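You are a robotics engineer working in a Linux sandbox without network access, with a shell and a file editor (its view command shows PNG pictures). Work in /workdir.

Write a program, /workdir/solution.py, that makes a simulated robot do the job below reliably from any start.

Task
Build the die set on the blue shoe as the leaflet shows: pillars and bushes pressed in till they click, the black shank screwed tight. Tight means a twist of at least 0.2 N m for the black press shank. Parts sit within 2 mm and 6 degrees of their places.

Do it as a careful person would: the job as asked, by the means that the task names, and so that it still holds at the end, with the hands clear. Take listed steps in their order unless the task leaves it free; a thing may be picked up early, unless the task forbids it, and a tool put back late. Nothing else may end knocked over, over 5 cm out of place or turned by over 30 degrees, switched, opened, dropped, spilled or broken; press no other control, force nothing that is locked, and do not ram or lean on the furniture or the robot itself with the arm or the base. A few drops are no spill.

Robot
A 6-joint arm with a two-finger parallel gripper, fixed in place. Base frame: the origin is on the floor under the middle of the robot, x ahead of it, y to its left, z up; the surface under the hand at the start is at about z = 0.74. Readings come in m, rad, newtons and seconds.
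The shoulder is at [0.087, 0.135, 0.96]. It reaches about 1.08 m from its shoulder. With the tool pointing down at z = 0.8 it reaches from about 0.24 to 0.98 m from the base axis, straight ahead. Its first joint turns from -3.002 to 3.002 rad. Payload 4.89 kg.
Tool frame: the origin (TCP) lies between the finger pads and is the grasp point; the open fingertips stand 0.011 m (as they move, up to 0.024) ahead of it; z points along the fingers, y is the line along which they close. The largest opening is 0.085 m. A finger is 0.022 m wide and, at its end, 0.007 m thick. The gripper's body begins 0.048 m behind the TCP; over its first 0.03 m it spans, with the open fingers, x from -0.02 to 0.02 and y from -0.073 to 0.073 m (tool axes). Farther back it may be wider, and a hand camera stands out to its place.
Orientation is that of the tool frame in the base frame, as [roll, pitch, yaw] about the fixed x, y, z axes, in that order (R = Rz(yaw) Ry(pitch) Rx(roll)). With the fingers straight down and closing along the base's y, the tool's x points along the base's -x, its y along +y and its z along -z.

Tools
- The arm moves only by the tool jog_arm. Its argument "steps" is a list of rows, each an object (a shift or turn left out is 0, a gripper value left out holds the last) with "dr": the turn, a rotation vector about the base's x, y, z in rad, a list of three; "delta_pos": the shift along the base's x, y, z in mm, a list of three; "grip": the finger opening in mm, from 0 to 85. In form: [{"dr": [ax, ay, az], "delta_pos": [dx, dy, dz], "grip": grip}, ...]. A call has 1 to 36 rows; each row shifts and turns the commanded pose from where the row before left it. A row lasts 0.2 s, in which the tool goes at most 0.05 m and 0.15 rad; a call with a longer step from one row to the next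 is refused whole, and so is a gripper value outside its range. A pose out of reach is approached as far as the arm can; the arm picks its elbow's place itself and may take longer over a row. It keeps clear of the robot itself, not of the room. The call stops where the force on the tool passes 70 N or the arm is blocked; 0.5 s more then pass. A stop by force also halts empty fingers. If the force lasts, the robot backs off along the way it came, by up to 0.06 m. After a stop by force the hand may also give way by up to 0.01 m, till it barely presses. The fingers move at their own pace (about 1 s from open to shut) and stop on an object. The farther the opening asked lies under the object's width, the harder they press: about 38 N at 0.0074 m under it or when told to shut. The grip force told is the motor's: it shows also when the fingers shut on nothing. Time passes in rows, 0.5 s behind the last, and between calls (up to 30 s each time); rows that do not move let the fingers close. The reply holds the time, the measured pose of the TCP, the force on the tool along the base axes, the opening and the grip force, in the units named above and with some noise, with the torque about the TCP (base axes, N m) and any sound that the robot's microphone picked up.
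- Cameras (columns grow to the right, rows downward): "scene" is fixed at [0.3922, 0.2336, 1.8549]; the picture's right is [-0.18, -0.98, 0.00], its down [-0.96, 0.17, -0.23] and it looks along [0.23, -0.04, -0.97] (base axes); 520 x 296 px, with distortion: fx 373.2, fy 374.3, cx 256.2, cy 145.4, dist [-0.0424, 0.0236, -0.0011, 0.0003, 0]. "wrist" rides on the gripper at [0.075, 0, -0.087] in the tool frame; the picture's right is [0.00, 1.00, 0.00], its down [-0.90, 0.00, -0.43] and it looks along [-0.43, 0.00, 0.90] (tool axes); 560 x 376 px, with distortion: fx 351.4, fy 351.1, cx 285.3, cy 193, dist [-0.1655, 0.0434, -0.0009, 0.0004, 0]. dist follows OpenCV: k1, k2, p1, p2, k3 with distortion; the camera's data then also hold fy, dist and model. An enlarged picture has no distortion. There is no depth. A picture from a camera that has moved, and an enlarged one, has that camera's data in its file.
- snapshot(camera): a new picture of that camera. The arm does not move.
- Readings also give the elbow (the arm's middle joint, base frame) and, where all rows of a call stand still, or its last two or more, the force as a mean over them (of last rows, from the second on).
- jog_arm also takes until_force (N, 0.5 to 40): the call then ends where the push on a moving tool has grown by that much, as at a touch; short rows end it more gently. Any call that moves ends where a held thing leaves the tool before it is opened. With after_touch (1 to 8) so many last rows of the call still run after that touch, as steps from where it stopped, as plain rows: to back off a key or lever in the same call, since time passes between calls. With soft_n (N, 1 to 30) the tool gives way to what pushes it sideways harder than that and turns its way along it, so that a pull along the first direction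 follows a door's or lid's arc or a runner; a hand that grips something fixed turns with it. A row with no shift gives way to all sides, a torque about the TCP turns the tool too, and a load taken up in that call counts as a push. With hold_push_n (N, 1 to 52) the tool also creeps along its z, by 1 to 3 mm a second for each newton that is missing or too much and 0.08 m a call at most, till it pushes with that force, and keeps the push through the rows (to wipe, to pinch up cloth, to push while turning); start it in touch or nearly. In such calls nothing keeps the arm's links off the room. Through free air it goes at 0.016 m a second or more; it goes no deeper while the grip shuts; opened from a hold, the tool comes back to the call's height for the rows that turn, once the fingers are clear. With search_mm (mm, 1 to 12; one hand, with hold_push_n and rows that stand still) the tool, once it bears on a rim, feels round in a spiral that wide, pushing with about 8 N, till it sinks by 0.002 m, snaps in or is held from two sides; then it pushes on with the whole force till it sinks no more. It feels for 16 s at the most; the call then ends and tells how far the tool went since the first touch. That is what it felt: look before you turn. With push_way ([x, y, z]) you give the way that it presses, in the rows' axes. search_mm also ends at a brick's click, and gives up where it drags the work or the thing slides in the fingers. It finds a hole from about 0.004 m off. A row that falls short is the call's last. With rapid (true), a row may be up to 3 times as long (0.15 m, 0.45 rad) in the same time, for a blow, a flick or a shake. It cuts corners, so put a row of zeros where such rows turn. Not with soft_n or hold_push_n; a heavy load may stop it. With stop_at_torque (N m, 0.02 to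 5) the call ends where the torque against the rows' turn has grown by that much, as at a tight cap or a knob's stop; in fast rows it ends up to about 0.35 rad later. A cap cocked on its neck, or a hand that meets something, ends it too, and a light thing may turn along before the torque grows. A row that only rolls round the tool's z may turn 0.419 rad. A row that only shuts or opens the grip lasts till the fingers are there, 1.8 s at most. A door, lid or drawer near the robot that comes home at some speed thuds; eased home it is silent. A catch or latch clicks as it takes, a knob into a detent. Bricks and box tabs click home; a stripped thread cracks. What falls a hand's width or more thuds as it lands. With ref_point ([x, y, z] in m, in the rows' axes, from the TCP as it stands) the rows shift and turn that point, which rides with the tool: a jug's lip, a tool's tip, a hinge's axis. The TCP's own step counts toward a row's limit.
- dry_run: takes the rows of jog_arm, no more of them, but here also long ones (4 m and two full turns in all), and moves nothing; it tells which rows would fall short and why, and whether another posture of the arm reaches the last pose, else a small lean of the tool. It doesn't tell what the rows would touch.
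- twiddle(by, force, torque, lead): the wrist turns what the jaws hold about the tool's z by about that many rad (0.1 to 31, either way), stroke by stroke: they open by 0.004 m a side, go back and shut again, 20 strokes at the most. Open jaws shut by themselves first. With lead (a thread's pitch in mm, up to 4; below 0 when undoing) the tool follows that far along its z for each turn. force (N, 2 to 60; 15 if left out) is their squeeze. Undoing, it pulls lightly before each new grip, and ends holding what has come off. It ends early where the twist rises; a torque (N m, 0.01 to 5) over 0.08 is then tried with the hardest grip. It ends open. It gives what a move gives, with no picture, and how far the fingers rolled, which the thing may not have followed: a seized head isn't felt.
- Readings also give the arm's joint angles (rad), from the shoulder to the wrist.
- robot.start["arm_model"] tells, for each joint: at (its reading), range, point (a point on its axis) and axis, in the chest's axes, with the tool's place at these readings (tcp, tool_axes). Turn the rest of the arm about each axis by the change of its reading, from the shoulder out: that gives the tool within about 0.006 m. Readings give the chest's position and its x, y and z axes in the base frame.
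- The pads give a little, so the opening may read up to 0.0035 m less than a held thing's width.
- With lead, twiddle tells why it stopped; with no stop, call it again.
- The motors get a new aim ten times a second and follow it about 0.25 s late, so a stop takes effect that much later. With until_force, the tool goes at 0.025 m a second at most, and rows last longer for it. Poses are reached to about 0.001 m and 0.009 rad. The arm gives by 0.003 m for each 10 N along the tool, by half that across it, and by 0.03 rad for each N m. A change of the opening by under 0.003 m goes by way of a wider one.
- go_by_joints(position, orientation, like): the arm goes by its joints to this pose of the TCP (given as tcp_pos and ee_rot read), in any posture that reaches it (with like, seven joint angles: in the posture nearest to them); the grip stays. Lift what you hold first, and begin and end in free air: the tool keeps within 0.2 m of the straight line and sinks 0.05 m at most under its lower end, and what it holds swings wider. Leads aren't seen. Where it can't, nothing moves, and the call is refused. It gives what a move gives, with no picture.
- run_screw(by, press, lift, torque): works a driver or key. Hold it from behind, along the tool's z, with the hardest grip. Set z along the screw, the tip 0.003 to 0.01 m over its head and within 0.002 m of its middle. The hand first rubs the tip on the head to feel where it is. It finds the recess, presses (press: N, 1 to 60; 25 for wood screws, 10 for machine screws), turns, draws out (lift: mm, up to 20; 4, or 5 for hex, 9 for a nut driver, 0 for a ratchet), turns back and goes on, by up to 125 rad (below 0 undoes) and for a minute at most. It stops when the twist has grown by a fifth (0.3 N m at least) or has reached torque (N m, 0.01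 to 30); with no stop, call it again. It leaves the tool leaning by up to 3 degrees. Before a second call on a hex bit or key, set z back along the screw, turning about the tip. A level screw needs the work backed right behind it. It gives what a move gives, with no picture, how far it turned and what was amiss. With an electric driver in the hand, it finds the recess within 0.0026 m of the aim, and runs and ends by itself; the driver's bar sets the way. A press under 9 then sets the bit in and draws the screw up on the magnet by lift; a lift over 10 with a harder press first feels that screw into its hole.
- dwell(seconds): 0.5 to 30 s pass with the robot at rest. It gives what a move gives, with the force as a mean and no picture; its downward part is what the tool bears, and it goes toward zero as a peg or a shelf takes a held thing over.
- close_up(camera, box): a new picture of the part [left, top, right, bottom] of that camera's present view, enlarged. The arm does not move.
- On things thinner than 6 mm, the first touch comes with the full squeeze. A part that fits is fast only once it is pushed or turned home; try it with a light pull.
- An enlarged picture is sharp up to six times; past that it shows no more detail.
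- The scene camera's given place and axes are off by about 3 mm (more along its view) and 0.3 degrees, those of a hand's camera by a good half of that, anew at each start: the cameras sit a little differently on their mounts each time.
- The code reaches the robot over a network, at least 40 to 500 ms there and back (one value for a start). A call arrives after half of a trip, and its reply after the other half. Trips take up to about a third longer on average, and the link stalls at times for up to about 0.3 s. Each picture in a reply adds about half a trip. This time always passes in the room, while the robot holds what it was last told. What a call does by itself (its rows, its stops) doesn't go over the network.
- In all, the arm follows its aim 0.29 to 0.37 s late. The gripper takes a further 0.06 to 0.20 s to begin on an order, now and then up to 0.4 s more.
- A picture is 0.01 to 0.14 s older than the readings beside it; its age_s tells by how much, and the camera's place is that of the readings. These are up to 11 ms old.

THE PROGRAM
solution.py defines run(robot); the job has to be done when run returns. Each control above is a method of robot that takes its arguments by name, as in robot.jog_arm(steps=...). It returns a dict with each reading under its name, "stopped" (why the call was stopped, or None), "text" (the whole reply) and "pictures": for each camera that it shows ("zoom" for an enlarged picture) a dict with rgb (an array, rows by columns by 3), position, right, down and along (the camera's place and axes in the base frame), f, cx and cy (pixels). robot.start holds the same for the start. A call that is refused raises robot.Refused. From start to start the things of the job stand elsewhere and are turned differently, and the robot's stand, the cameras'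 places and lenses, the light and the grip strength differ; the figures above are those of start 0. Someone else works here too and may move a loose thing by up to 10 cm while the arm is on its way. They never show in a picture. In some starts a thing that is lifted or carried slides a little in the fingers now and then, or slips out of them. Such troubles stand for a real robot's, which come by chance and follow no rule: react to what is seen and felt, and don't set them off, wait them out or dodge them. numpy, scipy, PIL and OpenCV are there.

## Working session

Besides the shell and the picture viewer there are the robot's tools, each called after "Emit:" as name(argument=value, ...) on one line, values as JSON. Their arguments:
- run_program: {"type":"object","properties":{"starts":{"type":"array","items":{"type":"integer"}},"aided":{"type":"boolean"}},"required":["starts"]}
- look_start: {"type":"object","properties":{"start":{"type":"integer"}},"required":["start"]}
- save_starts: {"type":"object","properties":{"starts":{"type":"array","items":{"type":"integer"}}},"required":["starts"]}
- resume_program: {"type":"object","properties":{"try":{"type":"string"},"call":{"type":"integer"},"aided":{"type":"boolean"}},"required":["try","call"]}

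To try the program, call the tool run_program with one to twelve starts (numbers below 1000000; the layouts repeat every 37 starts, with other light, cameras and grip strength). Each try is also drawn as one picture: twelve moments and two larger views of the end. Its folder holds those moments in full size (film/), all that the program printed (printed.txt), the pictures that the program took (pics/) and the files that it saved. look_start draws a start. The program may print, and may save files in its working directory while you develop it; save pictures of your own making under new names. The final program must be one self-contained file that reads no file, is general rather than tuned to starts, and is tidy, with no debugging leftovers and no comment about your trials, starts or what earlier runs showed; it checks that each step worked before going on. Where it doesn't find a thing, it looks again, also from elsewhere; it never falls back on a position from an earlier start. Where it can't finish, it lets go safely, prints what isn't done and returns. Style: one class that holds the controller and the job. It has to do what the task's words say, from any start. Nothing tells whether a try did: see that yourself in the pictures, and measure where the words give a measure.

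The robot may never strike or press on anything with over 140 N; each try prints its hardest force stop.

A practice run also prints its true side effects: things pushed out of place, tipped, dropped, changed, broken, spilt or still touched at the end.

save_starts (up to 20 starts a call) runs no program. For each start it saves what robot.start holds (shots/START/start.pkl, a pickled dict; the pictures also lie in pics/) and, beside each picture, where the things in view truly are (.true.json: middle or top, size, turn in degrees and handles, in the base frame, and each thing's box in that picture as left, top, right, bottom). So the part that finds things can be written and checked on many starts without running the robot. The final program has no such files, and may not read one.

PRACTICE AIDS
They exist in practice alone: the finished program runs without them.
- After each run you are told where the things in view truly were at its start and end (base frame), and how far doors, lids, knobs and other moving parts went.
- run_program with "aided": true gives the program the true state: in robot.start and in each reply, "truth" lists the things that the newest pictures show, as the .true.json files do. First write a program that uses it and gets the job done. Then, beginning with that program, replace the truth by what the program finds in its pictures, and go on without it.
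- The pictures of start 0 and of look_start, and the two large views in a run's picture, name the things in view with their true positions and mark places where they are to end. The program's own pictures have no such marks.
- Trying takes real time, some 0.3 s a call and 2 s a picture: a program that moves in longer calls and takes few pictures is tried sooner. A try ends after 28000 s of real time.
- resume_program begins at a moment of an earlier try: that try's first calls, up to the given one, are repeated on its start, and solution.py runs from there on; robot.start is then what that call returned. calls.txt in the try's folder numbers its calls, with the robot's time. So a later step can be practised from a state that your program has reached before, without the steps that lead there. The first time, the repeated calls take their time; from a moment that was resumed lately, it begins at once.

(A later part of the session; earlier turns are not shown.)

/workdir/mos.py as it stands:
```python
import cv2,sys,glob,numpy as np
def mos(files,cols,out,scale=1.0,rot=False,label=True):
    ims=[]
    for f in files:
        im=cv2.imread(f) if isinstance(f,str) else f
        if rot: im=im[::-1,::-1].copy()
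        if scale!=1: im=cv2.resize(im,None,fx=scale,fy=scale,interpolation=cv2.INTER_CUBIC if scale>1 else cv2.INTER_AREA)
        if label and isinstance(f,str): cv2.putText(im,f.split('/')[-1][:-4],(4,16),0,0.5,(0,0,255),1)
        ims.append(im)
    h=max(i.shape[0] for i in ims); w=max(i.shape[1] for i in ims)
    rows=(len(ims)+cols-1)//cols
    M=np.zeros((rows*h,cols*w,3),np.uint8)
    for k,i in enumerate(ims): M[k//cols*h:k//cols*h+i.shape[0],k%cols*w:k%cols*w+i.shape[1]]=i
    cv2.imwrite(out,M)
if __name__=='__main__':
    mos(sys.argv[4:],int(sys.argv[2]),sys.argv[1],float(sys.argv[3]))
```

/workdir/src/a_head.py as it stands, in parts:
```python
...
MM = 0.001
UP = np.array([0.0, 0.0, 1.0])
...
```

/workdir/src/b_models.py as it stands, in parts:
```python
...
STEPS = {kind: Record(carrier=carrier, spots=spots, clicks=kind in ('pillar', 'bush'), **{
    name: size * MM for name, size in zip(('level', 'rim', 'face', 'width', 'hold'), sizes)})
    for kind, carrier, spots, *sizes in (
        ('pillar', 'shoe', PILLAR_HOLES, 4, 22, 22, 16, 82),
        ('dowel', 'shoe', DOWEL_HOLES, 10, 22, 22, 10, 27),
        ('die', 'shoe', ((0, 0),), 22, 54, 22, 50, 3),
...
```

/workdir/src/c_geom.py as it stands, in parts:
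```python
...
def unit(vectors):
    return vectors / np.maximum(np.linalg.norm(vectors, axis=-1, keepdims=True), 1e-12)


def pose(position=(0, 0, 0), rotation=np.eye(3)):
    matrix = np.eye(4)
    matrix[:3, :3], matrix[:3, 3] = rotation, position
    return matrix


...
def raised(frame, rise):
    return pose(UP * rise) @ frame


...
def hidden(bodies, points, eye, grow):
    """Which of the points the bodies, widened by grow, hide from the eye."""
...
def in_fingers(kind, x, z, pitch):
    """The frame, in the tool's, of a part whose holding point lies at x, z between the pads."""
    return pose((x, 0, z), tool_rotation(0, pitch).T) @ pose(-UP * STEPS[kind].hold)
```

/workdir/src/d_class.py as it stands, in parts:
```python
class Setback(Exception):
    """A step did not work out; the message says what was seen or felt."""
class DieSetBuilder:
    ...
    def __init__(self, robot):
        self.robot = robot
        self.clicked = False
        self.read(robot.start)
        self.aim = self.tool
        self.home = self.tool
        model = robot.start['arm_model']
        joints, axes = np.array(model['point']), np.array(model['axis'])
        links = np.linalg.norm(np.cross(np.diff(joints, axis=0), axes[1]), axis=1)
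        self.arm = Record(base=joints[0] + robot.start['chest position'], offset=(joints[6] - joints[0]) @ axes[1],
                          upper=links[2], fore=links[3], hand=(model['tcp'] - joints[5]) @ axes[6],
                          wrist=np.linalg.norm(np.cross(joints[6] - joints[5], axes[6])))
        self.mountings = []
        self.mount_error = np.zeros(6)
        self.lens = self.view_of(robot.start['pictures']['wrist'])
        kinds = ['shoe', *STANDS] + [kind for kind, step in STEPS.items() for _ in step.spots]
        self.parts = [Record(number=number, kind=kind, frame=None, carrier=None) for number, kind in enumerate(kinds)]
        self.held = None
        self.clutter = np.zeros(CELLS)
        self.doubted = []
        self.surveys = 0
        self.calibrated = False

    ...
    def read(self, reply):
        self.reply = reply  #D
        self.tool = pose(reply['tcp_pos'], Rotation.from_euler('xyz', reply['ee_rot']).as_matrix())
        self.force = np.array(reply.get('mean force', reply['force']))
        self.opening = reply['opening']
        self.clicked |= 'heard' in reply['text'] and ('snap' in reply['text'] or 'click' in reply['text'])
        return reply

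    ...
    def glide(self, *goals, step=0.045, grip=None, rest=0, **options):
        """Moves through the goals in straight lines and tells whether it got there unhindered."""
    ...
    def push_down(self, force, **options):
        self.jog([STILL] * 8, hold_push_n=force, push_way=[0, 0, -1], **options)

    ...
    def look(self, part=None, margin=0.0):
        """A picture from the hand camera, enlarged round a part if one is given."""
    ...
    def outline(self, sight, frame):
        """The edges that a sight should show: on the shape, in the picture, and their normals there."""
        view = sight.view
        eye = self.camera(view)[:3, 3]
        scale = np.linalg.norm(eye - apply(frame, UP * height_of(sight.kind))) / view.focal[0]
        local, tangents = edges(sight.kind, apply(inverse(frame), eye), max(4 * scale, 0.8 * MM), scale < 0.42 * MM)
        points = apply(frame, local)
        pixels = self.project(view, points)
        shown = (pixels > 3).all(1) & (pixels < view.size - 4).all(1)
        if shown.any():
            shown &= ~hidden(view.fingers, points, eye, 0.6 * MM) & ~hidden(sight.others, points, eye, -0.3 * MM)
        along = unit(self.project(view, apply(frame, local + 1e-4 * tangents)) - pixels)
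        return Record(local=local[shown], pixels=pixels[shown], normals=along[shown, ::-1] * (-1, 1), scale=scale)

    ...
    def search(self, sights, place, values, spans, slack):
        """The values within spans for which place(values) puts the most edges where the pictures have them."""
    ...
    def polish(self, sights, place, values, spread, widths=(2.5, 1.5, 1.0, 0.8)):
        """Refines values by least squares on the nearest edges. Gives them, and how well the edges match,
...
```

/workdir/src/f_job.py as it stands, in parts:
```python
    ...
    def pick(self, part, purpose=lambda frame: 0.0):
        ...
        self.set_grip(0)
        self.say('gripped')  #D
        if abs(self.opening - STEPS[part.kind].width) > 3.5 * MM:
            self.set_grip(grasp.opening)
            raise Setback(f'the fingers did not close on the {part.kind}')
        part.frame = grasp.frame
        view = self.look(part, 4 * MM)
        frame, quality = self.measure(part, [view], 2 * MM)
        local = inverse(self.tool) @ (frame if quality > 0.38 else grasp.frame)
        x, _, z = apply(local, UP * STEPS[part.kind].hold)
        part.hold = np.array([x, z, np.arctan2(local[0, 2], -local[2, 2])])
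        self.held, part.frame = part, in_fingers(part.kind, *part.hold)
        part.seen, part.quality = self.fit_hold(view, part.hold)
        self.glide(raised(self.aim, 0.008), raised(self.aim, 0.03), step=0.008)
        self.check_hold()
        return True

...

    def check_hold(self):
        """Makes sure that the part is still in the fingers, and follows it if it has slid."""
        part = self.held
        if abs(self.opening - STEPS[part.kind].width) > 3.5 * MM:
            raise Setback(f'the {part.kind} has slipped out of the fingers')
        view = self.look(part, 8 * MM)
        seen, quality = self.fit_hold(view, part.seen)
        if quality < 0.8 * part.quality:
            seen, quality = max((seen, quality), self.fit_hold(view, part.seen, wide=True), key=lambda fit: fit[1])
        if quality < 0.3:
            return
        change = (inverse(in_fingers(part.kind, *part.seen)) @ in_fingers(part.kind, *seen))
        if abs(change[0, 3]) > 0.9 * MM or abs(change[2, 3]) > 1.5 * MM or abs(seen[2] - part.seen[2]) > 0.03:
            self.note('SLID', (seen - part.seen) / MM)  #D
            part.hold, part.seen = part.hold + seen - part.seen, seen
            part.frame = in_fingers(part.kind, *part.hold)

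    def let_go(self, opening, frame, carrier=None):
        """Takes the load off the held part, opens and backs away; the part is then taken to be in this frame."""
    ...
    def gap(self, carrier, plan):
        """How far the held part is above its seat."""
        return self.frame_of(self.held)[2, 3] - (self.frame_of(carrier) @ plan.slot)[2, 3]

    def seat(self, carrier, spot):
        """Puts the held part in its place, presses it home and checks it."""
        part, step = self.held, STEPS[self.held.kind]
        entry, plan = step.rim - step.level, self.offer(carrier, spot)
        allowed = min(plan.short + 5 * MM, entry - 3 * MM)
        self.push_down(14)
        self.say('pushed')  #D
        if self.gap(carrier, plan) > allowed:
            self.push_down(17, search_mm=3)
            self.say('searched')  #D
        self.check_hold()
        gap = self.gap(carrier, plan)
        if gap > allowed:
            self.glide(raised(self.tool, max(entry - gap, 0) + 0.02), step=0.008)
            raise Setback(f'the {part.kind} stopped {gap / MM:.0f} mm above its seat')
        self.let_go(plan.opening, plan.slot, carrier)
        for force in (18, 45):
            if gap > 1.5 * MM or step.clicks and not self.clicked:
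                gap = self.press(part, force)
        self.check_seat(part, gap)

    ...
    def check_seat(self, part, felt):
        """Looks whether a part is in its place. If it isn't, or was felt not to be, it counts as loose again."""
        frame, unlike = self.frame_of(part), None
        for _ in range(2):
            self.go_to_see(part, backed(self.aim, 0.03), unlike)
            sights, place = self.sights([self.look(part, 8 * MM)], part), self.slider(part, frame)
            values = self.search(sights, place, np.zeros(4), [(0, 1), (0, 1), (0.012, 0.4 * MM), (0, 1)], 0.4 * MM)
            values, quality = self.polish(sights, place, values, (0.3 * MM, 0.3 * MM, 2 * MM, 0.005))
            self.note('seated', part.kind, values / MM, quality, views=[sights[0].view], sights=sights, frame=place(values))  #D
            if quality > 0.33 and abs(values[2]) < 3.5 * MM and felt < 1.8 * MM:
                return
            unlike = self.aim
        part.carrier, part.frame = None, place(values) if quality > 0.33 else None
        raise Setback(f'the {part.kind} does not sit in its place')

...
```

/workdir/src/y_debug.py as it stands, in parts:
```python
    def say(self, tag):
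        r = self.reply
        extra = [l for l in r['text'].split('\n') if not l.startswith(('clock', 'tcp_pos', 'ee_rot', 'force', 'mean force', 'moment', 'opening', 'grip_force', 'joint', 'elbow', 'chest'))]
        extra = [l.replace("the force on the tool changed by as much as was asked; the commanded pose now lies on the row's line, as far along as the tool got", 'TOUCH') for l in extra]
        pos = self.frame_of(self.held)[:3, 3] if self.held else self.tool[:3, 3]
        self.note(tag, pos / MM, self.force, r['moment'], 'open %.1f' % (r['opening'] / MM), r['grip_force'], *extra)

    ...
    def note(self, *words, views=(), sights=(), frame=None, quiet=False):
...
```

View /workdir/v/a.png

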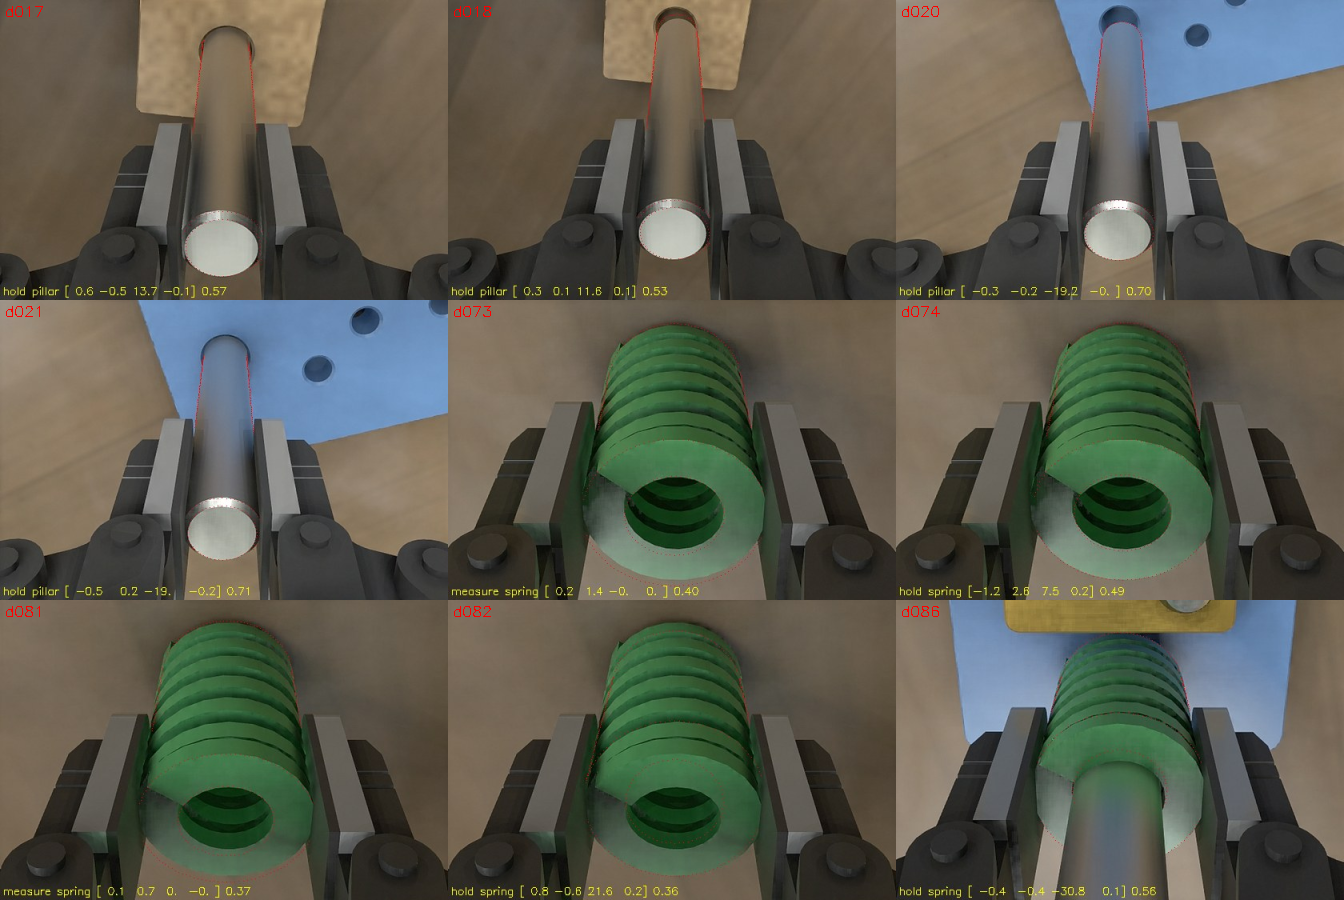

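```bash
cd /workdir && python3 mos.py v/a.png 3 0.8 runs/009_start5/{d053,d054,d055}.jpg runs/009_start0/{d055,d027,d037}.jpg; grep -v "^ *$" runs/009_start5/calls.txt | sed -n '150,175p' | cut -c1-200; ls runs/009_start5
```

```text
150 253.7 s close_up
151 254.8 s jog_arm
152 256.7 s jog_arm
153 258.1 s jog_arm
154 259.4 s jog_arm
155 259.6 s close_up
156 263.3 s jog_arm
157 263.5 s close_up
158 265.0 s jog_arm
159 266.2 s jog_arm
160 268.1 s jog_arm
161 269.1 s jog_arm
162 270.2 s jog_arm
163 271.3 s jog_arm
164 272.3 s jog_arm
165 274.5 s jog_arm
166 274.6 s close_up
167 276.8 s jog_arm
168 276.9 s close_up
169 280.2 s jog_arm
170 280.4 s close_up
171 283.2 s jog_arm
172 283.4 s close_up
173 285.2 s jog_arm
174 286.2 s jog_arm
175 287.3 s jog_arm
calls.txt
d001.jpg
d002.jpg
d003.jpg
d004.jpg
d005.jpg
d006.jpg
d007.jpg
d008.jpg
d009.jpg
d010.jpg
d011.jpg
d012.jpg
d013.jpg
d014.jpg
d015.jpg
d016.jpg
d017.jpg
d018.jpg
d019.jpg
d020.jpg
d021.jpg
d022.jpg
d023.jpg
d024.jpg
d025.jpg
d026.jpg
d027.jpg
d028.jpg
d029.jpg
d030.jpg
d031.jpg
d032.jpg
d033.jpg
d034.jpg
d035.jpg
d036.jpg
d037.jpg
d038.jpg
d039.jpg
d040.jpg
d041.jpg
d042.jpg
d043.jpg
d044.jpg
d045.jpg
d046.jpg
d047.jpg
d048.jpg
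d049.jpg
d050.jpg
d051.jpg
d052.jpg
d053.jpg
d054.jpg
d055.jpg
d056.jpg
d057.jpg
d058.jpg
d059.jpg
d060.jpg
d061.jpg
d062.jpg
d063.jpg
d064.jpg
d065.jpg
d066.jpg
d067.jpg
d068.jpg
d069.jpg
d070.jpg
d071.jpg
d072.jpg
d073.jpg
d074.jpg
d075.jpg
d076.jpg
d077.jpg
d078.jpg
d079.jpg
d080.jpg
d081.jpg
d082.jpg
d083.jpg
d084.jpg
d085.jpg
d086.jpg
d087.jpg
d088.jpg
d089.jpg
d090.jpg
d091.jpg
d092.jpg
d093.jpg
d094.jpg
d095.jpg
d096.jpg
d097.jpg
d098.jpg
d099.jpg
d100.jpg
d101.jpg
d102.jpg
film
film.png
log.txt
map1.png
pics
printed.txt
solution.py
```

View /workdir/v/a.png

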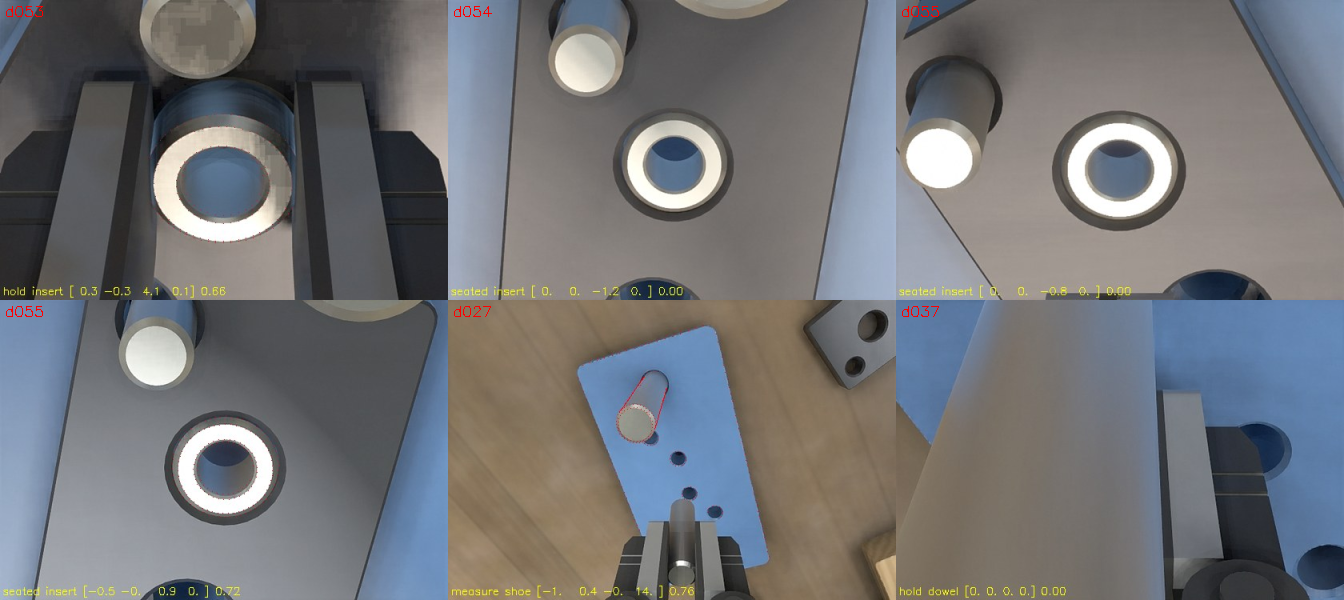

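```bash
cd /workdir && cat > ed.py <<'E'
"""usage: from ed import sub; sub('f_job', old, new)"""
def sub(name, old, new, count=1):
    p = f'/workdir/src/{name}.py'
    s = open(p).read()
    assert s.count(old) >= 1, ('missing', name, old[:80])
    assert count != 1 or s.count(old) == 1, ('ambiguous', name, old[:80])
    open(p, 'w').write(s.replace(old, new))
def method(name, meth, new):
    """replace a whole method/function"""
    import re
    p = f'/workdir/src/{name}.py'
    s = open(p).read()
    m = re.search(r'^( *)def %s\(' % meth, s, re.M)
    assert m, meth
    ind = m.group(1)
    rest = s[m.end():]
    n = re.search(r'\n\n+(?= {0,%d}(def |@|# ---|class ))' % len(ind), rest)
    end = m.end() + (n.start() if n else len(rest.rstrip('\n')))
    new = new.strip('\n')
    if not new:
        s = s[:m.start()] + s[end:].lstrip('\n')
    else:
        s = s[:m.start()] + new + s[end:]
    open(p, 'w').write(s)
E
python3 - <<'E'
from ed import *
sub('d_class', "shown &= ~hidden(view.fingers, points, eye, 0.6 * MM) & ~hidden(sight.others, points, eye, -0.3 * MM)",
 "shown &= ~hidden(view.fingers, points, eye, 0.6 * MM)\n            shown &= ~hidden(sight.others, points + 1.5 * MM * unit(eye - points), eye, -0.3 * MM)")
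method('f_job', 'fit_hold', '''
    def fit_hold(self, view, hold, freedom=1.0, spans=()):
        """Fits the held part's place between the pads to a picture, after searches over the spans if any."""
        sights = self.sights([view], self.held)

        def place(values):
            return self.tool @ pose((0, values[3], 0)) @ in_fingers(self.held.kind, *values[:3])
        values = np.r_[hold, 0.0]
        for span in spans:
            ranges = [(span / 2, span / 10), (span, span / 10), (25 * span, 3 * span), (0, 1)]
            values = self.search(sights, place, values, ranges, span / 14)
        spread = np.r_[np.multiply((0.7 * MM, 3 * MM, 0.03), freedom), 0.3 * MM]
        values, quality = self.polish(sights, place, values, spread, (4, 3, 2, 1.5, 1) if freedom == 1 else (1.5, 1))
        self.note('hold', self.held.kind, freedom, len(spans), (values - np.r_[hold, 0]) / MM, quality, views=[view] * (freedom == 1 and not spans), sights=sights, frame=place(values), quiet=True)  #D
        self.dbg = view, sights, place(values)  #D
        return values[:3], quality
''')
method('f_job', 'check_hold', '''
    def check_hold(self):
        """Makes sure that the part is still in the fingers, and follows it if it has slid."""
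        part = self.held
        if abs(self.opening - STEPS[part.kind].width) > 3.5 * MM:
            raise Setback(f'the {part.kind} has slipped out of the fingers')
        view = self.look(part, 8 * MM)
        unmoved = self.fit_hold(view, part.seen, freedom=0.03)[1]
        seen, quality = self.fit_hold(view, part.seen)
        if quality < 0.6:
            farther = self.fit_hold(view, part.seen, spans=(14 * MM, 4 * MM))
            seen, quality = farther if farther[1] > quality + 0.08 else (seen, quality)
        slid = quality > max(0.38, unmoved + 0.15) and (np.abs(seen - part.seen) > (0.5 * MM, 0.8 * MM, 0.03)).any()
        self.note('SLID' if slid else 'hold', part.kind, (seen - part.seen) / MM, unmoved, quality, views=[view], sights=self.dbg[1], frame=self.tool @ in_fingers(part.kind, *seen))  #D
        if slid:
            part.hold, part.seen = part.hold + seen - part.seen, seen
            part.frame = in_fingers(part.kind, *part.hold)
''')
sub('f_job', "(frame if quality > 0.38 else grasp.frame)", "(frame if quality > 0.48 else grasp.frame)")
sub('f_job', "        part.seen, part.quality = self.fit_hold(view, part.hold)\n", "        part.seen, quality = self.fit_hold(view, part.hold)\n        self.note('ref', (part.seen - part.hold) / MM, quality, 'hold', part.hold / MM)  #D\n")
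sub('f_job', '''        self.clicked = False
        self.glide(raised(self.aim, plan.short - entry - 6 * MM), step=0.004, until_force=7)
        self.say('lowered')  #D
        return plan
''', '''        self.clicked = False
        self.lower(carrier, plan)
        return plan

    def lower(self, carrier, plan):
        """Lowers the held part towards its seat till it bears on something."""
        self.glide(raised(self.aim, plan.short - self.gap(carrier, plan) - 3 * MM), step=0.004, until_force=7)
        self.say('lowered')  #D
''')
sub('f_job', '''        if self.gap(carrier, plan) > allowed:
            self.push_down(17, search_mm=3)
            self.say('searched')  #D
        self.check_hold()
''', '''        for _ in range(3):
            before = self.gap(carrier, plan)
            if before <= allowed:
                break
            if self.force[2] > 6:
                self.push_down(17, search_mm=3)
                self.say('searched')  #D
            else:
                self.lower(carrier, plan)
                self.push_down(14)
                self.say('pushed')  #D
            if self.gap(carrier, plan) > before - 2 * MM:
                break
        self.check_hold()
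''')
sub('f_job', "[(0, 1), (0, 1), (0.012, 0.4 * MM), (0, 1)], 0.4 * MM)", "[(0, 1), (0, 1), (7 * MM, 0.4 * MM), (0, 1)], 0.4 * MM)")
sub('f_job', "values = self.search(sights, place, np.zeros(4), [(0, 1)", "values = self.search(sights, place, np.r_[6 * MM * UP, 0], [(0, 1)")
E
./mk
```

```text
1460 solution.py
```

Emit:
run_program(starts=[0,5,6,8])

```text
start 0: the program ran to its end; ended at 1515 s after 864 calls; force stops 0; side effects: none; picture: runs/010_start0/film.png
truly, at the start (base frame, m): blue die shoe middle [0.595, 0.167, 0.751], turned -104.0 degrees; steel dowel middle [0.81, 0.384, 0.772], turned -66.0 degrees; steel dowel middle [0.828, 0.344, 0.772], turned -66.0 degrees; black die plate middle [0.756, 0.198, 0.747], turned 11.0 degrees; brass stripper plate middle [0.484, 0.395, 0.746], turned 42.0 degrees; aluminium top shoe middle [0.562, -0.197, 0.749], turned 115.0 degrees; round die insert middle [0.825, -0.078, 0.747], turned -104.0 degrees; green die spring middle [0.444, 0.497, 0.765], turned -54.0 degrees; headed punch middle [0.472, 0.042, 0.765], turned 124.0 degrees; round die insert middle [0.675, -0.21, 0.747], turned -166.0 degrees; green die spring middle [0.572, 0.561, 0.765], turned -50.0 degrees; headed punch middle [0.852, -0.153, 0.765], turned -177.0 degrees; guide pillar middle [0.773, 0.468, 0.806], turned -66.0 degrees; guide pillar middle [0.792, 0.426, 0.806], turned -66.0 degrees; bronze guide bush middle [0.575, 0.024, 0.753], turned 80.0 degrees; bronze guide bush middle [0.83, -0.296, 0.753], turned 168.0 degrees
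truly, at the end (base frame, m): blue die shoe middle [0.595, 0.167, 0.751], turned -104.0 degrees; black die plate middle [0.595, 0.167, 0.769], turned 76.0 degrees; brass stripper plate middle [0.596, 0.167, 0.782], turned 76.0 degrees; aluminium top shoe middle [0.595, 0.168, 0.821], turned 76.0 degrees; green die spring middle [0.579, 0.103, 0.787], turned -53.0 degrees; headed punch middle [0.598, 0.181, 0.805], turned 129.0 degrees; headed punch middle [0.592, 0.154, 0.805], turned 173.0 degrees; guide pillar middle [0.611, 0.231, 0.8], turned -35.0 degrees; guide pillar middle [0.579, 0.103, 0.8], turned -65.0 degrees; bronze guide bush middle [0.579, 0.104, 0.827], turned 36.0 degrees; bronze guide bush middle [0.611, 0.232, 0.828], turned 127.0 degrees; black press shank middle [0.74, 0.137, 0.758], turned 17.0 degrees; short beech block middle [0.717, -0.045, 0.754], turned -90.0 degrees
top: the top stopped 5 mm above its seat
shank: the fingers did not close on the shank
shank: the shank is not where it was seen
shank: the shank is not where it was seen
shank: the shank is not where it was seen
shank: the shank is not where it was seen
shank: the shank is not where it was seen
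shank: the shank is not where it was seen
shank: the shank is not where it was seen
Not done: shank

start 5: the program ran to its end; ended at 1002 s after 587 calls; force stops 0; side effects: none; picture: runs/010_start5/film.png
truly, at the start (base frame, m): blue die shoe middle [0.647, -0.066, 0.751], turned 23.0 degrees; steel dowel middle [0.877, 0.12, 0.772], turned -77.0 degrees; steel dowel middle [0.887, 0.078, 0.772], turned -77.0 degrees; black die plate middle [0.858, -0.048, 0.747], turned 65.0 degrees; brass stripper plate middle [0.649, 0.293, 0.746], turned 123.0 degrees; aluminium top shoe middle [0.675, -0.274, 0.749], turned -88.0 degrees; round die insert middle [0.793, -0.17, 0.747], turned 109.0 degrees; green die spring middle [0.858, 0.286, 0.765], turned -86.0 degrees; headed punch middle [0.679, -0.404, 0.765], turned -33.0 degrees; round die insert middle [0.632, -0.414, 0.747], turned -173.0 degrees; green die spring middle [0.737, 0.192, 0.765], turned 141.0 degrees; headed punch middle [0.494, -0.222, 0.765], turned 17.0 degrees; guide pillar middle [0.856, 0.21, 0.806], turned -77.0 degrees; guide pillar middle [0.866, 0.165, 0.806], turned -77.0 degrees; bronze guide bush middle [0.907, -0.325, 0.753], turned -147.0 degrees; bronze guide bush middle [0.556, -0.399, 0.753], turned 149.0 degrees
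truly, at the end (base frame, m): blue die shoe middle [0.647, -0.066, 0.751], turned 23.0 degrees; black die plate middle [0.647, -0.066, 0.769], turned 23.0 degrees; brass stripper plate middle [0.647, -0.066, 0.782], turned -157.0 degrees; aluminium top shoe middle [0.647, -0.066, 0.821], turned -157.0 degrees; green die spring middle [0.586, -0.092, 0.787], turned 135.0 degrees; guide pillar middle [0.586, -0.091, 0.8], turned -83.0 degrees; guide pillar middle [0.708, -0.04, 0.8], turned -83.0 degrees; bronze guide bush middle [0.708, -0.04, 0.827], turned 104.0 degrees; bronze guide bush middle [0.587, -0.092, 0.827], turned 112.0 degrees; black press shank middle [0.647, -0.066, 0.847], turned 5.0 degrees
insert: the fingers did not close on the insert
insert: the insert is not where it was seen
The die set is built.

start 6: the program ran to its end; ended at 848 s after 572 calls; force stops 0; side effects: none; picture: runs/010_start6/film.png
truly, at the start (base frame, m): blue die shoe middle [0.582, 0.063, 0.751], turned -21.0 degrees; steel dowel middle [0.846, 0.093, 0.772], turned -74.0 degrees; black die plate middle [0.69, 0.251, 0.747], turned 97.0 degrees; brass stripper plate middle [0.661, -0.227, 0.746], turned 80.0 degrees; aluminium top shoe middle [0.793, -0.442, 0.749], turned -176.0 degrees; round die insert middle [0.539, -0.51, 0.747], turned 157.0 degrees; green die spring middle [0.779, 0.364, 0.765], turned 22.0 degrees; headed punch middle [0.797, -0.176, 0.765], turned -155.0 degrees; round die insert middle [0.663, -0.14, 0.747], turned -70.0 degrees; green die spring middle [0.721, 0.402, 0.765], turned 77.0 degrees; headed punch middle [0.58, -0.329, 0.765], turned -78.0 degrees; guide pillar middle [0.809, 0.224, 0.806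], turned -74.0 degrees; guide pillar middle [0.821, 0.18, 0.806], turned -74.0 degrees; bronze guide bush middle [0.788, -0.527, 0.753], turned -133.0 degrees; bronze guide bush middle [0.515, -0.255, 0.753], turned -178.0 degrees; black press shank middle [0.738, -0.076, 0.766], turned 79.0 degrees
truly, at the end (base frame, m): blue die shoe middle [0.582, 0.063, 0.751], turned -20.0 degrees; black die plate middle [0.582, 0.063, 0.769], turned 160.0 degrees; brass stripper plate middle [0.661, -0.227, 0.746], turned 80.0 degrees; aluminium top shoe middle [0.793, -0.442, 0.749], turned -176.0 degrees; green die spring middle [0.779, 0.364, 0.765], turned 22.0 degrees; headed punch middle [0.797, -0.176, 0.765], turned -155.0 degrees; round die insert middle [0.625, -0.051, 0.748], turned -9.0 degrees; green die spring middle [0.721, 0.402, 0.765], turned 77.0 degrees; headed punch middle [0.58, -0.329, 0.765], turned -78.0 degrees; guide pillar middle [0.644, 0.04, 0.8], turned -79.0 degrees; guide pillar middle [0.52, 0.086, 0.8], turned -79.0 degrees; bronze guide bush middle [0.788, -0.527, 0.753], turned -133.0 degrees; bronze guide bush middle [0.515, -0.255, 0.753], turned -178.0 degrees; black press shank middle [0.738, -0.076, 0.766], turned 79.0 degrees; inner ring middle [0.677, -0.635, 0.756], turned -90.0 degrees
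die: the die has slipped out of the fingers
insert: the arm was stopped on its way
insert: the insert is not where it was seen
insert: the insert is not where it was seen
insert: the insert is not where it was seen
insert: the insert is not where it was seen
insert: the insert is not where it was seen
insert: the insert is not where it was seen
insert: the insert is not where it was seen
insert: the insert is not where it was seen
Not done: insert, stripper, spring, spring, bush, bush, top, punch, punch, shank

start 8: the program ran to its end; ended at 966 s after 618 calls; force stops 0; side effects: none; picture: runs/010_start8/film.png
truly, at the start (base frame, m): blue die shoe middle [0.762, 0.075, 0.751], turned -175.0 degrees; black die plate middle [0.526, 0.143, 0.747], turned -30.0 degrees; brass stripper plate middle [0.65, 0.294, 0.746], turned -80.0 degrees; aluminium top shoe middle [0.677, -0.158, 0.749], turned -89.0 degrees; round die insert middle [0.508, -0.403, 0.747], turned -9.0 degrees; green die spring middle [0.49, 0.306, 0.765], turned 152.0 degrees; headed punch middle [0.769, -0.465, 0.765], turned -178.0 degrees; round die insert middle [0.863, -0.393, 0.747], turned 96.0 degrees; green die spring middle [0.679, 0.4, 0.765], turned -15.0 degrees; headed punch middle [0.604, -0.03, 0.765], turned -36.0 degrees; guide pillar middle [0.871, 0.319, 0.806], turned -115.0 degrees; guide pillar middle [0.851, 0.278, 0.806], turned -115.0 degrees; bronze guide bush middle [0.665, -0.374, 0.753], turned 53.0 degrees; bronze guide bush middle [0.505, -0.153, 0.753], turned 38.0 degrees; black press shank middle [0.748, -0.07, 0.766], turned 115.0 degrees; inner ring middle [0.677, -0.535, 0.756], turned -90.0 degrees
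truly, at the end (base frame, m): blue die shoe middle [0.762, 0.075, 0.751], turned -175.0 degrees; steel dowel middle [0.729, 0.058, 0.772], turned -30.0 degrees; black die plate middle [0.761, 0.075, 0.769], turned -175.0 degrees; brass stripper plate middle [0.762, 0.074, 0.782], turned 5.0 degrees; aluminium top shoe middle [0.762, 0.075, 0.821], turned 6.0 degrees; green die spring middle [0.696, 0.069, 0.787], turned 157.0 degrees; green die spring middle [0.828, 0.08, 0.787], turned -11.0 degrees; bronze guide bush middle [0.696, 0.068, 0.827], turned 147.0 degrees; bronze guide bush middle [0.828, 0.081, 0.828], turned 125.0 degrees; black press shank middle [0.762, 0.075, 0.847], turned 133.0 degrees; inner ring middle [0.677, -0.535, 0.756], turned -90.0 degrees
stripper: the arm was stopped on its way
stripper: the stripper has slipped out of the fingers
The die set is built.
```

```bash
cd /workdir && ./lg 010_start0 420 | awk '/grasp bush/{f=1} f' | grep -v -E "other|grasp|measure" | cut -c1-420 | head -90
```

```text
 605.8 c55 gripped [575.1  23.8 781.5] [-0.3  0.1  0.2] [0.05, 0.02, 0.01] open 28.3 38.00 
 605.8 c55 ref [ 0.  -0.1 -7.6] 0.75 hold [ 0.2 23.   1.6] 
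 608.6 c55 hold bush [-0.   0.1 -1.6] 0.80 0.80 d079
 614.8 c56 hold bush [-0. -0. -1.] 0.78 0.78 d081
 619.8 c56 slot [ 589.7 -257.   741. ] short 0.03 
 619.8 c56 above [ 589.9 -256.8  761.3] [-0.5 -0.5 -1. ] [0.0, -0.02, 0.02] open 28.3 38.00 
 621.4 c56 lowered [ 590.1 -257.3  756.1] [-1.   0.   0.6] [-0.01, 0.0, 0.02] open 28.3 37.70 stopped in row 4: TOUCH 
 624.0 c56 pushed [ 590.1 -256.9  742. ] [-2.2  1.4  7.4] [0.09, 0.09, -0.02] open 28.3 37.90 heard: snap 
 624.0 c56 hold bush [ 0.1 -0.2  7.4] 0.77 0.79 d082
 628.3 c56 released [ 590.  -257.1  742. ] [-0.1  0.1  0.3] [0.0, -0.01, 0.03] open 43.1 0.10 
 631.4 c56 seated bush [ 0.4 -0.5  1.4  0. ] 0.75 d083
 644.6 c57 gripped [ 830.5 -296.1  782. ] [-0.3  0.   0.2] [-0.01, 0.01, -0.03] open 28.8 37.80 
 644.6 c57 ref [ 0.2 -0.3 -3.9] 0.78 hold [-0.  23.7 -1. ] 
 647.5 c57 hold bush [-0.   0.  -1.3] 0.78 0.78 d086
 653.9 c58 hold bush [ 0.   0.  -0.2] 0.79 0.79 d088
 661.2 c58 slot [ 534.6 -137.9  741. ] short 0.00 
 661.2 c58 above [ 534.3 -138.   760.9] [-0.6 -0.2 -1.3] [0.01, 0.02, -0.04] open 28.8 37.80 
 663.6 c58 lowered [ 534.7 -137.5  741.8] [ 0.2  0.8 -0.3] [0.04, 0.05, -0.02] open 28.8 37.40 heard: snap stopped in row 6: TOUCH 
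 666.3 c58 pushed [ 534.9 -137.6  741.8] [-2.5  1.8 12.5] [0.04, 0.08, -0.04] open 28.8 37.70 
 666.3 c58 hold bush [ 0.1 -0.2  6.8] 0.76 0.76 d089
 670.6 c58 released [ 534.8 -137.5  741.8] [-0.1 -0.1  0.3] [0.01, -0.04, -0.01] open 42.8 0.10 
 673.6 c58 seated bush [ 0.1  0.   1.3 -0. ] 0.76 d090
 688.0 c58 gripped [ 562.6 -197.1  764.1] [-0.2 -0.1  0.2] [0.09, 0.05, 0.06] open 49.8 37.80 
 688.0 c59 ref [ 0.6 -0.8  6.5] 0.70 hold [-0.3 21.2 -0.6] 
 690.9 c59 hold top [0.  0.  0.4] 0.69 0.69 d093
 698.9 c60 hold top [0.  0.  0.6] 0.72 0.72 d095
 706.3 c60 slot [595.1 167.1 812. ] short 0.00 
 706.3 c60 above [595.3 167.3 858.9] [ 0.9  0.4 -4.8] [0.03, 0.0, -0.01] open 49.8 38.30 
 708.1 c60 lowered [595.9 167.3 852.4] [ 0.6 -0.5 -5. ] [0.0, -0.02, 0.01] open 49.8 37.50 heard: pop stopped in row 4: TOUCH 
 710.7 c60 pushed [595.2 167.4 816.9] [-0.2 -0.5 -4.6] [0.0, -0.01, 0.01] open 49.8 37.30 
 710.7 c60 hold top [ 0.   0.2 11.6] 0.62 0.64 d096
 714.0 c60 SETBACK the top stopped 5 mm above its seat 
 721.5 c61 hold top [ 0.2 -0.  12.8] 0.62 0.64 d098
 728.9 c61 slot [595.1 167.1 812. ] short 0.00 
 728.9 c61 above [594.7 167.3 859.3] [-0.1  0.1 -4.4] [0.02, 0.0, 0.03] open 49.8 37.90 
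 732.8 c61 lowered [595.  167.7 811.8] [-0.7 -0.6 -2.8] [-0.02, -0.07, -0.04] open 49.8 37.50 stopped in row 13: TOUCH 
 735.4 c61 pushed [595.2 167.6 811.7] [-3.7 -0.1  7.8] [-0.12, -0.1, -0.02] open 49.8 37.60 
 735.4 c61 hold top [0.  0.1 9.5] 0.63 0.64 d099
 739.8 c61 released [595.2 167.6 811.8] [-0.2 -0.3 -0.8] [0.0, -0.02, -0.03] open 64.9 0.10 
 742.9 c61 seated top [ 0.1  0.2  0.4 -1. ] 0.76 d100
 756.3 c62 gripped [471.8  41.  806.4] [-0.1  0.1  0.2] [-0.01, 0.02, -0.04] open 12.6 37.70 
 756.3 c62 ref [ 0.3 -0.4  1. ] 0.50 hold [ 0.2 24.5 -0.7] 
 759.1 c62 hold punch [ 0.  -0.1 -5. ] 0.53 0.54 d103
 768.4 c64 hold punch [ 0.  -0.1 -5.5] 0.60 0.61 d105
 773.3 c64 slot [598.5 180.7 780. ] short 8.65 
 773.3 c64 above [598.2 180.7 833.3] [-0.1 -0.1 -0.3] [0.02, 0.02, -0.02] open 12.6 37.60 
 777.0 c64 lowered [598.6 180.5 787.4] [ 0.5  0.2 -0.4] [0.01, -0.03, 0.0] open 12.6 37.80 stopped in row 12: TOUCH 
 779.7 c64 pushed [598.7 180.5 787.4] [-2.8  0.1 13. ] [-0.09, 0.12, -0.02] open 12.6 37.80 
 779.7 c64 hold punch [ 0.1 -0.1 13.6] 0.59 0.60 d106
 783.1 c64 released [599.2 180.1 787. ] [0.4 0.4 3.8] [-0.01, 0.01, -0.03] open 26.5 0.00 
 795.5 c64 touch [598.3 180.2 853.5] [-3.9 -0.  16.4] [-0.07, 0.13, -0.03] open 0.0 28.10 
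 795.5 c64 pressed -0.40 False 
 798.7 c64 seated punch [ 0.2 -0.1 -0.5  0. ] 0.55 d107
 813.3 c65 gripped [ 851.8 -153.9  806.7] [-0.1  0.1  0. ] [-0.04, 0.01, -0.02] open 12.9 37.90 
 813.3 c65 ref [ 0.2 -0.3 -2.2] 0.64 hold [ 0.3 24.9 -0.5] 
 816.1 c65 hold punch [-0.1  0.2 -0.9] 0.64 0.64 d110
 825.3 c67 hold punch [-0.2  0.3  0.8] 0.62 0.63 d112
 832.6 c67 slot [591.8 153.5 780. ] short 8.27 
 832.6 c67 above [591.8 153.9 832.8] [ 0.5 -0.9 -0.2] [-0.01, 0.0, 0.0] open 12.9 37.40 
 836.3 c67 lowered [591.3 154.  787.1] [-0.3 -0.3  0.2] [-0.03, 0.02, 0.04] open 12.9 37.80 stopped in row 12: TOUCH 
 838.9 c67 pushed [591.6 153.8 787. ] [-3.9  0.  13.4] [-0.11, 0.03, 0.02] open 12.9 37.80 
 838.9 c67 hold punch [ 0.   0.1 13.9] 0.57 0.60 d113
 842.5 c67 released [591.5 153.9 786.2] [-0.9  0.3  3.8] [-0.02, -0.02, -0.03] open 27.5 0.10 
 853.7 c67 touch [592.4 153.9 853.5] [-1.1 -0.5 17. ] [-0.02, 0.1, 0.0] open 0.0 27.80 
 853.7 c67 pressed -0.40 False 
 856.9 c67 seated punch [ 0.2 -0.  -0.7  0. ] 0.58 d114
 869.6 c68 gripped [764.9  87.4 789.4] [-0.   0.2  0.2] [0.01, 0.0, -0.03] open 0.0 30.30 
 871.5 c68 SETBACK the fingers did not close on the shank 
 877.8 c68 SETBACK the shank is not where it was seen 
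 928.7 c78   found shank [725.6 164.2 765. ] 104.50 0.63 
 928.7 c82 MISSING [] 
 956.9 c83 gripped [747.6 122.8 769.4] [ 0.3 -0.1  0.4] [-0.03, -0.02, 0.02] open 24.8 38.10 
 956.9 c83 ref [-1.1  0.6 -6.7] 0.10 hold [    7.     23.8 -1003.6] 
 959.7 c83 hold shank [ -8.2  -0.4 192.6] 0.09 0.24 d120
 962.5 c84 hold shank [ -5.3  -4.9 337.2] 0.09 0.20 d121
 971.0 c84 set down [745.8 129.1 740. ] [-0.1 -0.5 -2.7] [-0.05, -0.02, -0.02] open 24.8 37.70 stopped in row 6: TOUCH 
 972.4 c84 released [745.9 129.1 740.2] [ 0.  -0.  -0.3] [-0.01, -0.01, 0.01] open 39.4 0.20 
 980.3 c85 SETBACK the shank is not where it was seen 
1037.1 c95   found shank [730.8 156.2 765. ] 104.50 0.61 
1037.1 c99 MISSING [] 
1064.3 c100 gripped [753.7 115.9 772.1] [-0.  -0.2  0.1] [0.02, 0.0, 0.02] open 24.9 38.20 
1064.3 c101 ref [ -1.5   0.7 -46.2] 0.13 hold [    7.3    24.7 -1100.9] 
1067.1 c101 hold shank [ -7.2  -2.  369.5] 0.11 0.23 d126
1069.4 c101 hold shank [ -2.1   1.7 -61.4] 0.11 0.16 d127
1075.3 c101 set down [745.2 129.4 739. ] [-0.3 -0.6 -2.9] [-0.03, 0.01, 0.03] open 24.9 37.50 
1076.9 c101 released [745.3 129.4 739.1] [-0.  -0.1 -0.5] [-0.01, -0.03, 0.01] open 39.2 0.00 
1085.0 c102 SETBACK the shank is not where it was seen 
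1136.8 c112   found shank [728.3 158.6 765. ] 104.50 0.64 
1136.8 c115 MISSING [] 
1166.8 c116 gripped [751.4 119.8 771.6] [0.  0.3 0.1] [0.04, -0.03, -0.03] open 24.7 38.00 
```

```bash
cd /workdir && ./lg 010_start0 200 | awk '/^ 856.9/{f=1} f' | head -40; python3 mos.py v/a.png 3 0.8 runs/010_start0/d{115,116,117,118,119,120,121,122,123}.jpg
```

```text
 856.9 c67 seated punch [ 0.2 -0.  -0.7  0. ] 0.58 d114
 856.9 c67 grasp shank 0.00 [ 0.  23.8  0. ] 0.04 
 860.3 c68 measure shank [ 0.2  0.2 -0.   0. ] 0.57 d115
 860.3 c68 grasp shank 0.00 [ 0.  23.8  0. ] 0.04 
 869.6 c68 gripped [764.9  87.4 789.4] [-0.   0.2  0.2] [0.01, 0.0, -0.03] open 0.0 30.30 
 871.5 c68 SETBACK the fingers did not close on the shank 
 873.1 c68 grasp shank 0.00 [ 0.  23.8  0. ] 0.04 
 874.8 c68 measure shank [-6.1  8.3  0.  -0. ] 0.04 d116
 877.8 c68 measure shank [-8.   7.5  0.  -0. ] 0.04 d117
 877.8 c68 SETBACK the shank is not where it was seen 
 928.7 c78   found shank [725.6 164.2 765. ] 104.50 0.63 
 928.7 c82 MISSING [] 
 928.7 c82 grasp shank 13.09 [   7.    23.8 1000. ] 0.04 
 944.9 c82 measure shank [ 0.4  0.4 -0.   3.8] 0.64 d118
 944.9 c83 grasp shank 13.04 [   7.    23.8 1000. ] 0.04 
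 956.9 c83 gripped [747.6 122.8 769.4] [ 0.3 -0.1  0.4] [-0.03, -0.02, 0.02] open 24.8 38.10 
 956.9 c83 measure shank [-0.4 -0.3  0.   0.7] 0.63 d119
 956.9 c83 ref [-1.1  0.6 -6.7] 0.10 hold [    7.     23.8 -1003.6] 
 959.7 c83 hold shank [ -8.2  -0.4 192.6] 0.09 0.24 d120
 962.5 c84 hold shank [ -5.3  -4.9 337.2] 0.09 0.20 d121
 971.0 c84 set down [745.8 129.1 740. ] [-0.1 -0.5 -2.7] [-0.05, -0.02, -0.02] open 24.8 37.70 stopped in row 6: TOUCH 
 972.4 c84 released [745.9 129.1 740.2] [ 0.  -0.  -0.3] [-0.01, -0.01, 0.01] open 39.4 0.20 
 974.2 c84 grasp shank 0.78 [ 0.  23.8  0. ] 0.04 
 977.0 c84 measure shank [-4.2  2.8 -0.  89.2] 0.14 d122
 980.3 c85 measure shank [  -1.5    3.4   -0.  -168.2] 0.12 d123
 980.3 c85 SETBACK the shank is not where it was seen 
1037.1 c95   found shank [730.8 156.2 765. ] 104.50 0.61 
1037.1 c99 MISSING [] 
1037.1 c100 grasp shank 13.51 [   7.    23.8 1100. ] 0.04 
1054.8 c100 measure shank [ 0.3  0.3 -0.   1.7] 0.63 d124
1054.8 c100 grasp shank 13.48 [   7.    23.8 1100. ] 0.04 
1064.3 c100 gripped [753.7 115.9 772.1] [-0.  -0.2  0.1] [0.02, 0.0, 0.02] open 24.9 38.20 
1064.3 c101 measure shank [-0.3 -0.2  0.   0.1] 0.59 d125
1064.3 c101 ref [ -1.5   0.7 -46.2] 0.13 hold [    7.3    24.7 -1100.9] 
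1067.1 c101 hold shank [ -7.2  -2.  369.5] 0.11 0.23 d126
1069.4 c101 hold shank [ -2.1   1.7 -61.4] 0.11 0.16 d127
1075.3 c101 set down [745.2 129.4 739. ] [-0.3 -0.6 -2.9] [-0.03, 0.01, 0.03] open 24.9 37.50 
1076.9 c101 released [745.3 129.4 739.1] [-0.  -0.1 -0.5] [-0.01, -0.03, 0.01] open 39.2 0.00 
1078.7 c102 grasp shank 0.78 [ 0.  23.8  0. ] 0.04 
1081.7 c102 measure shank [ -4.8   4.3  -0.  219.4] 0.11 d128
```

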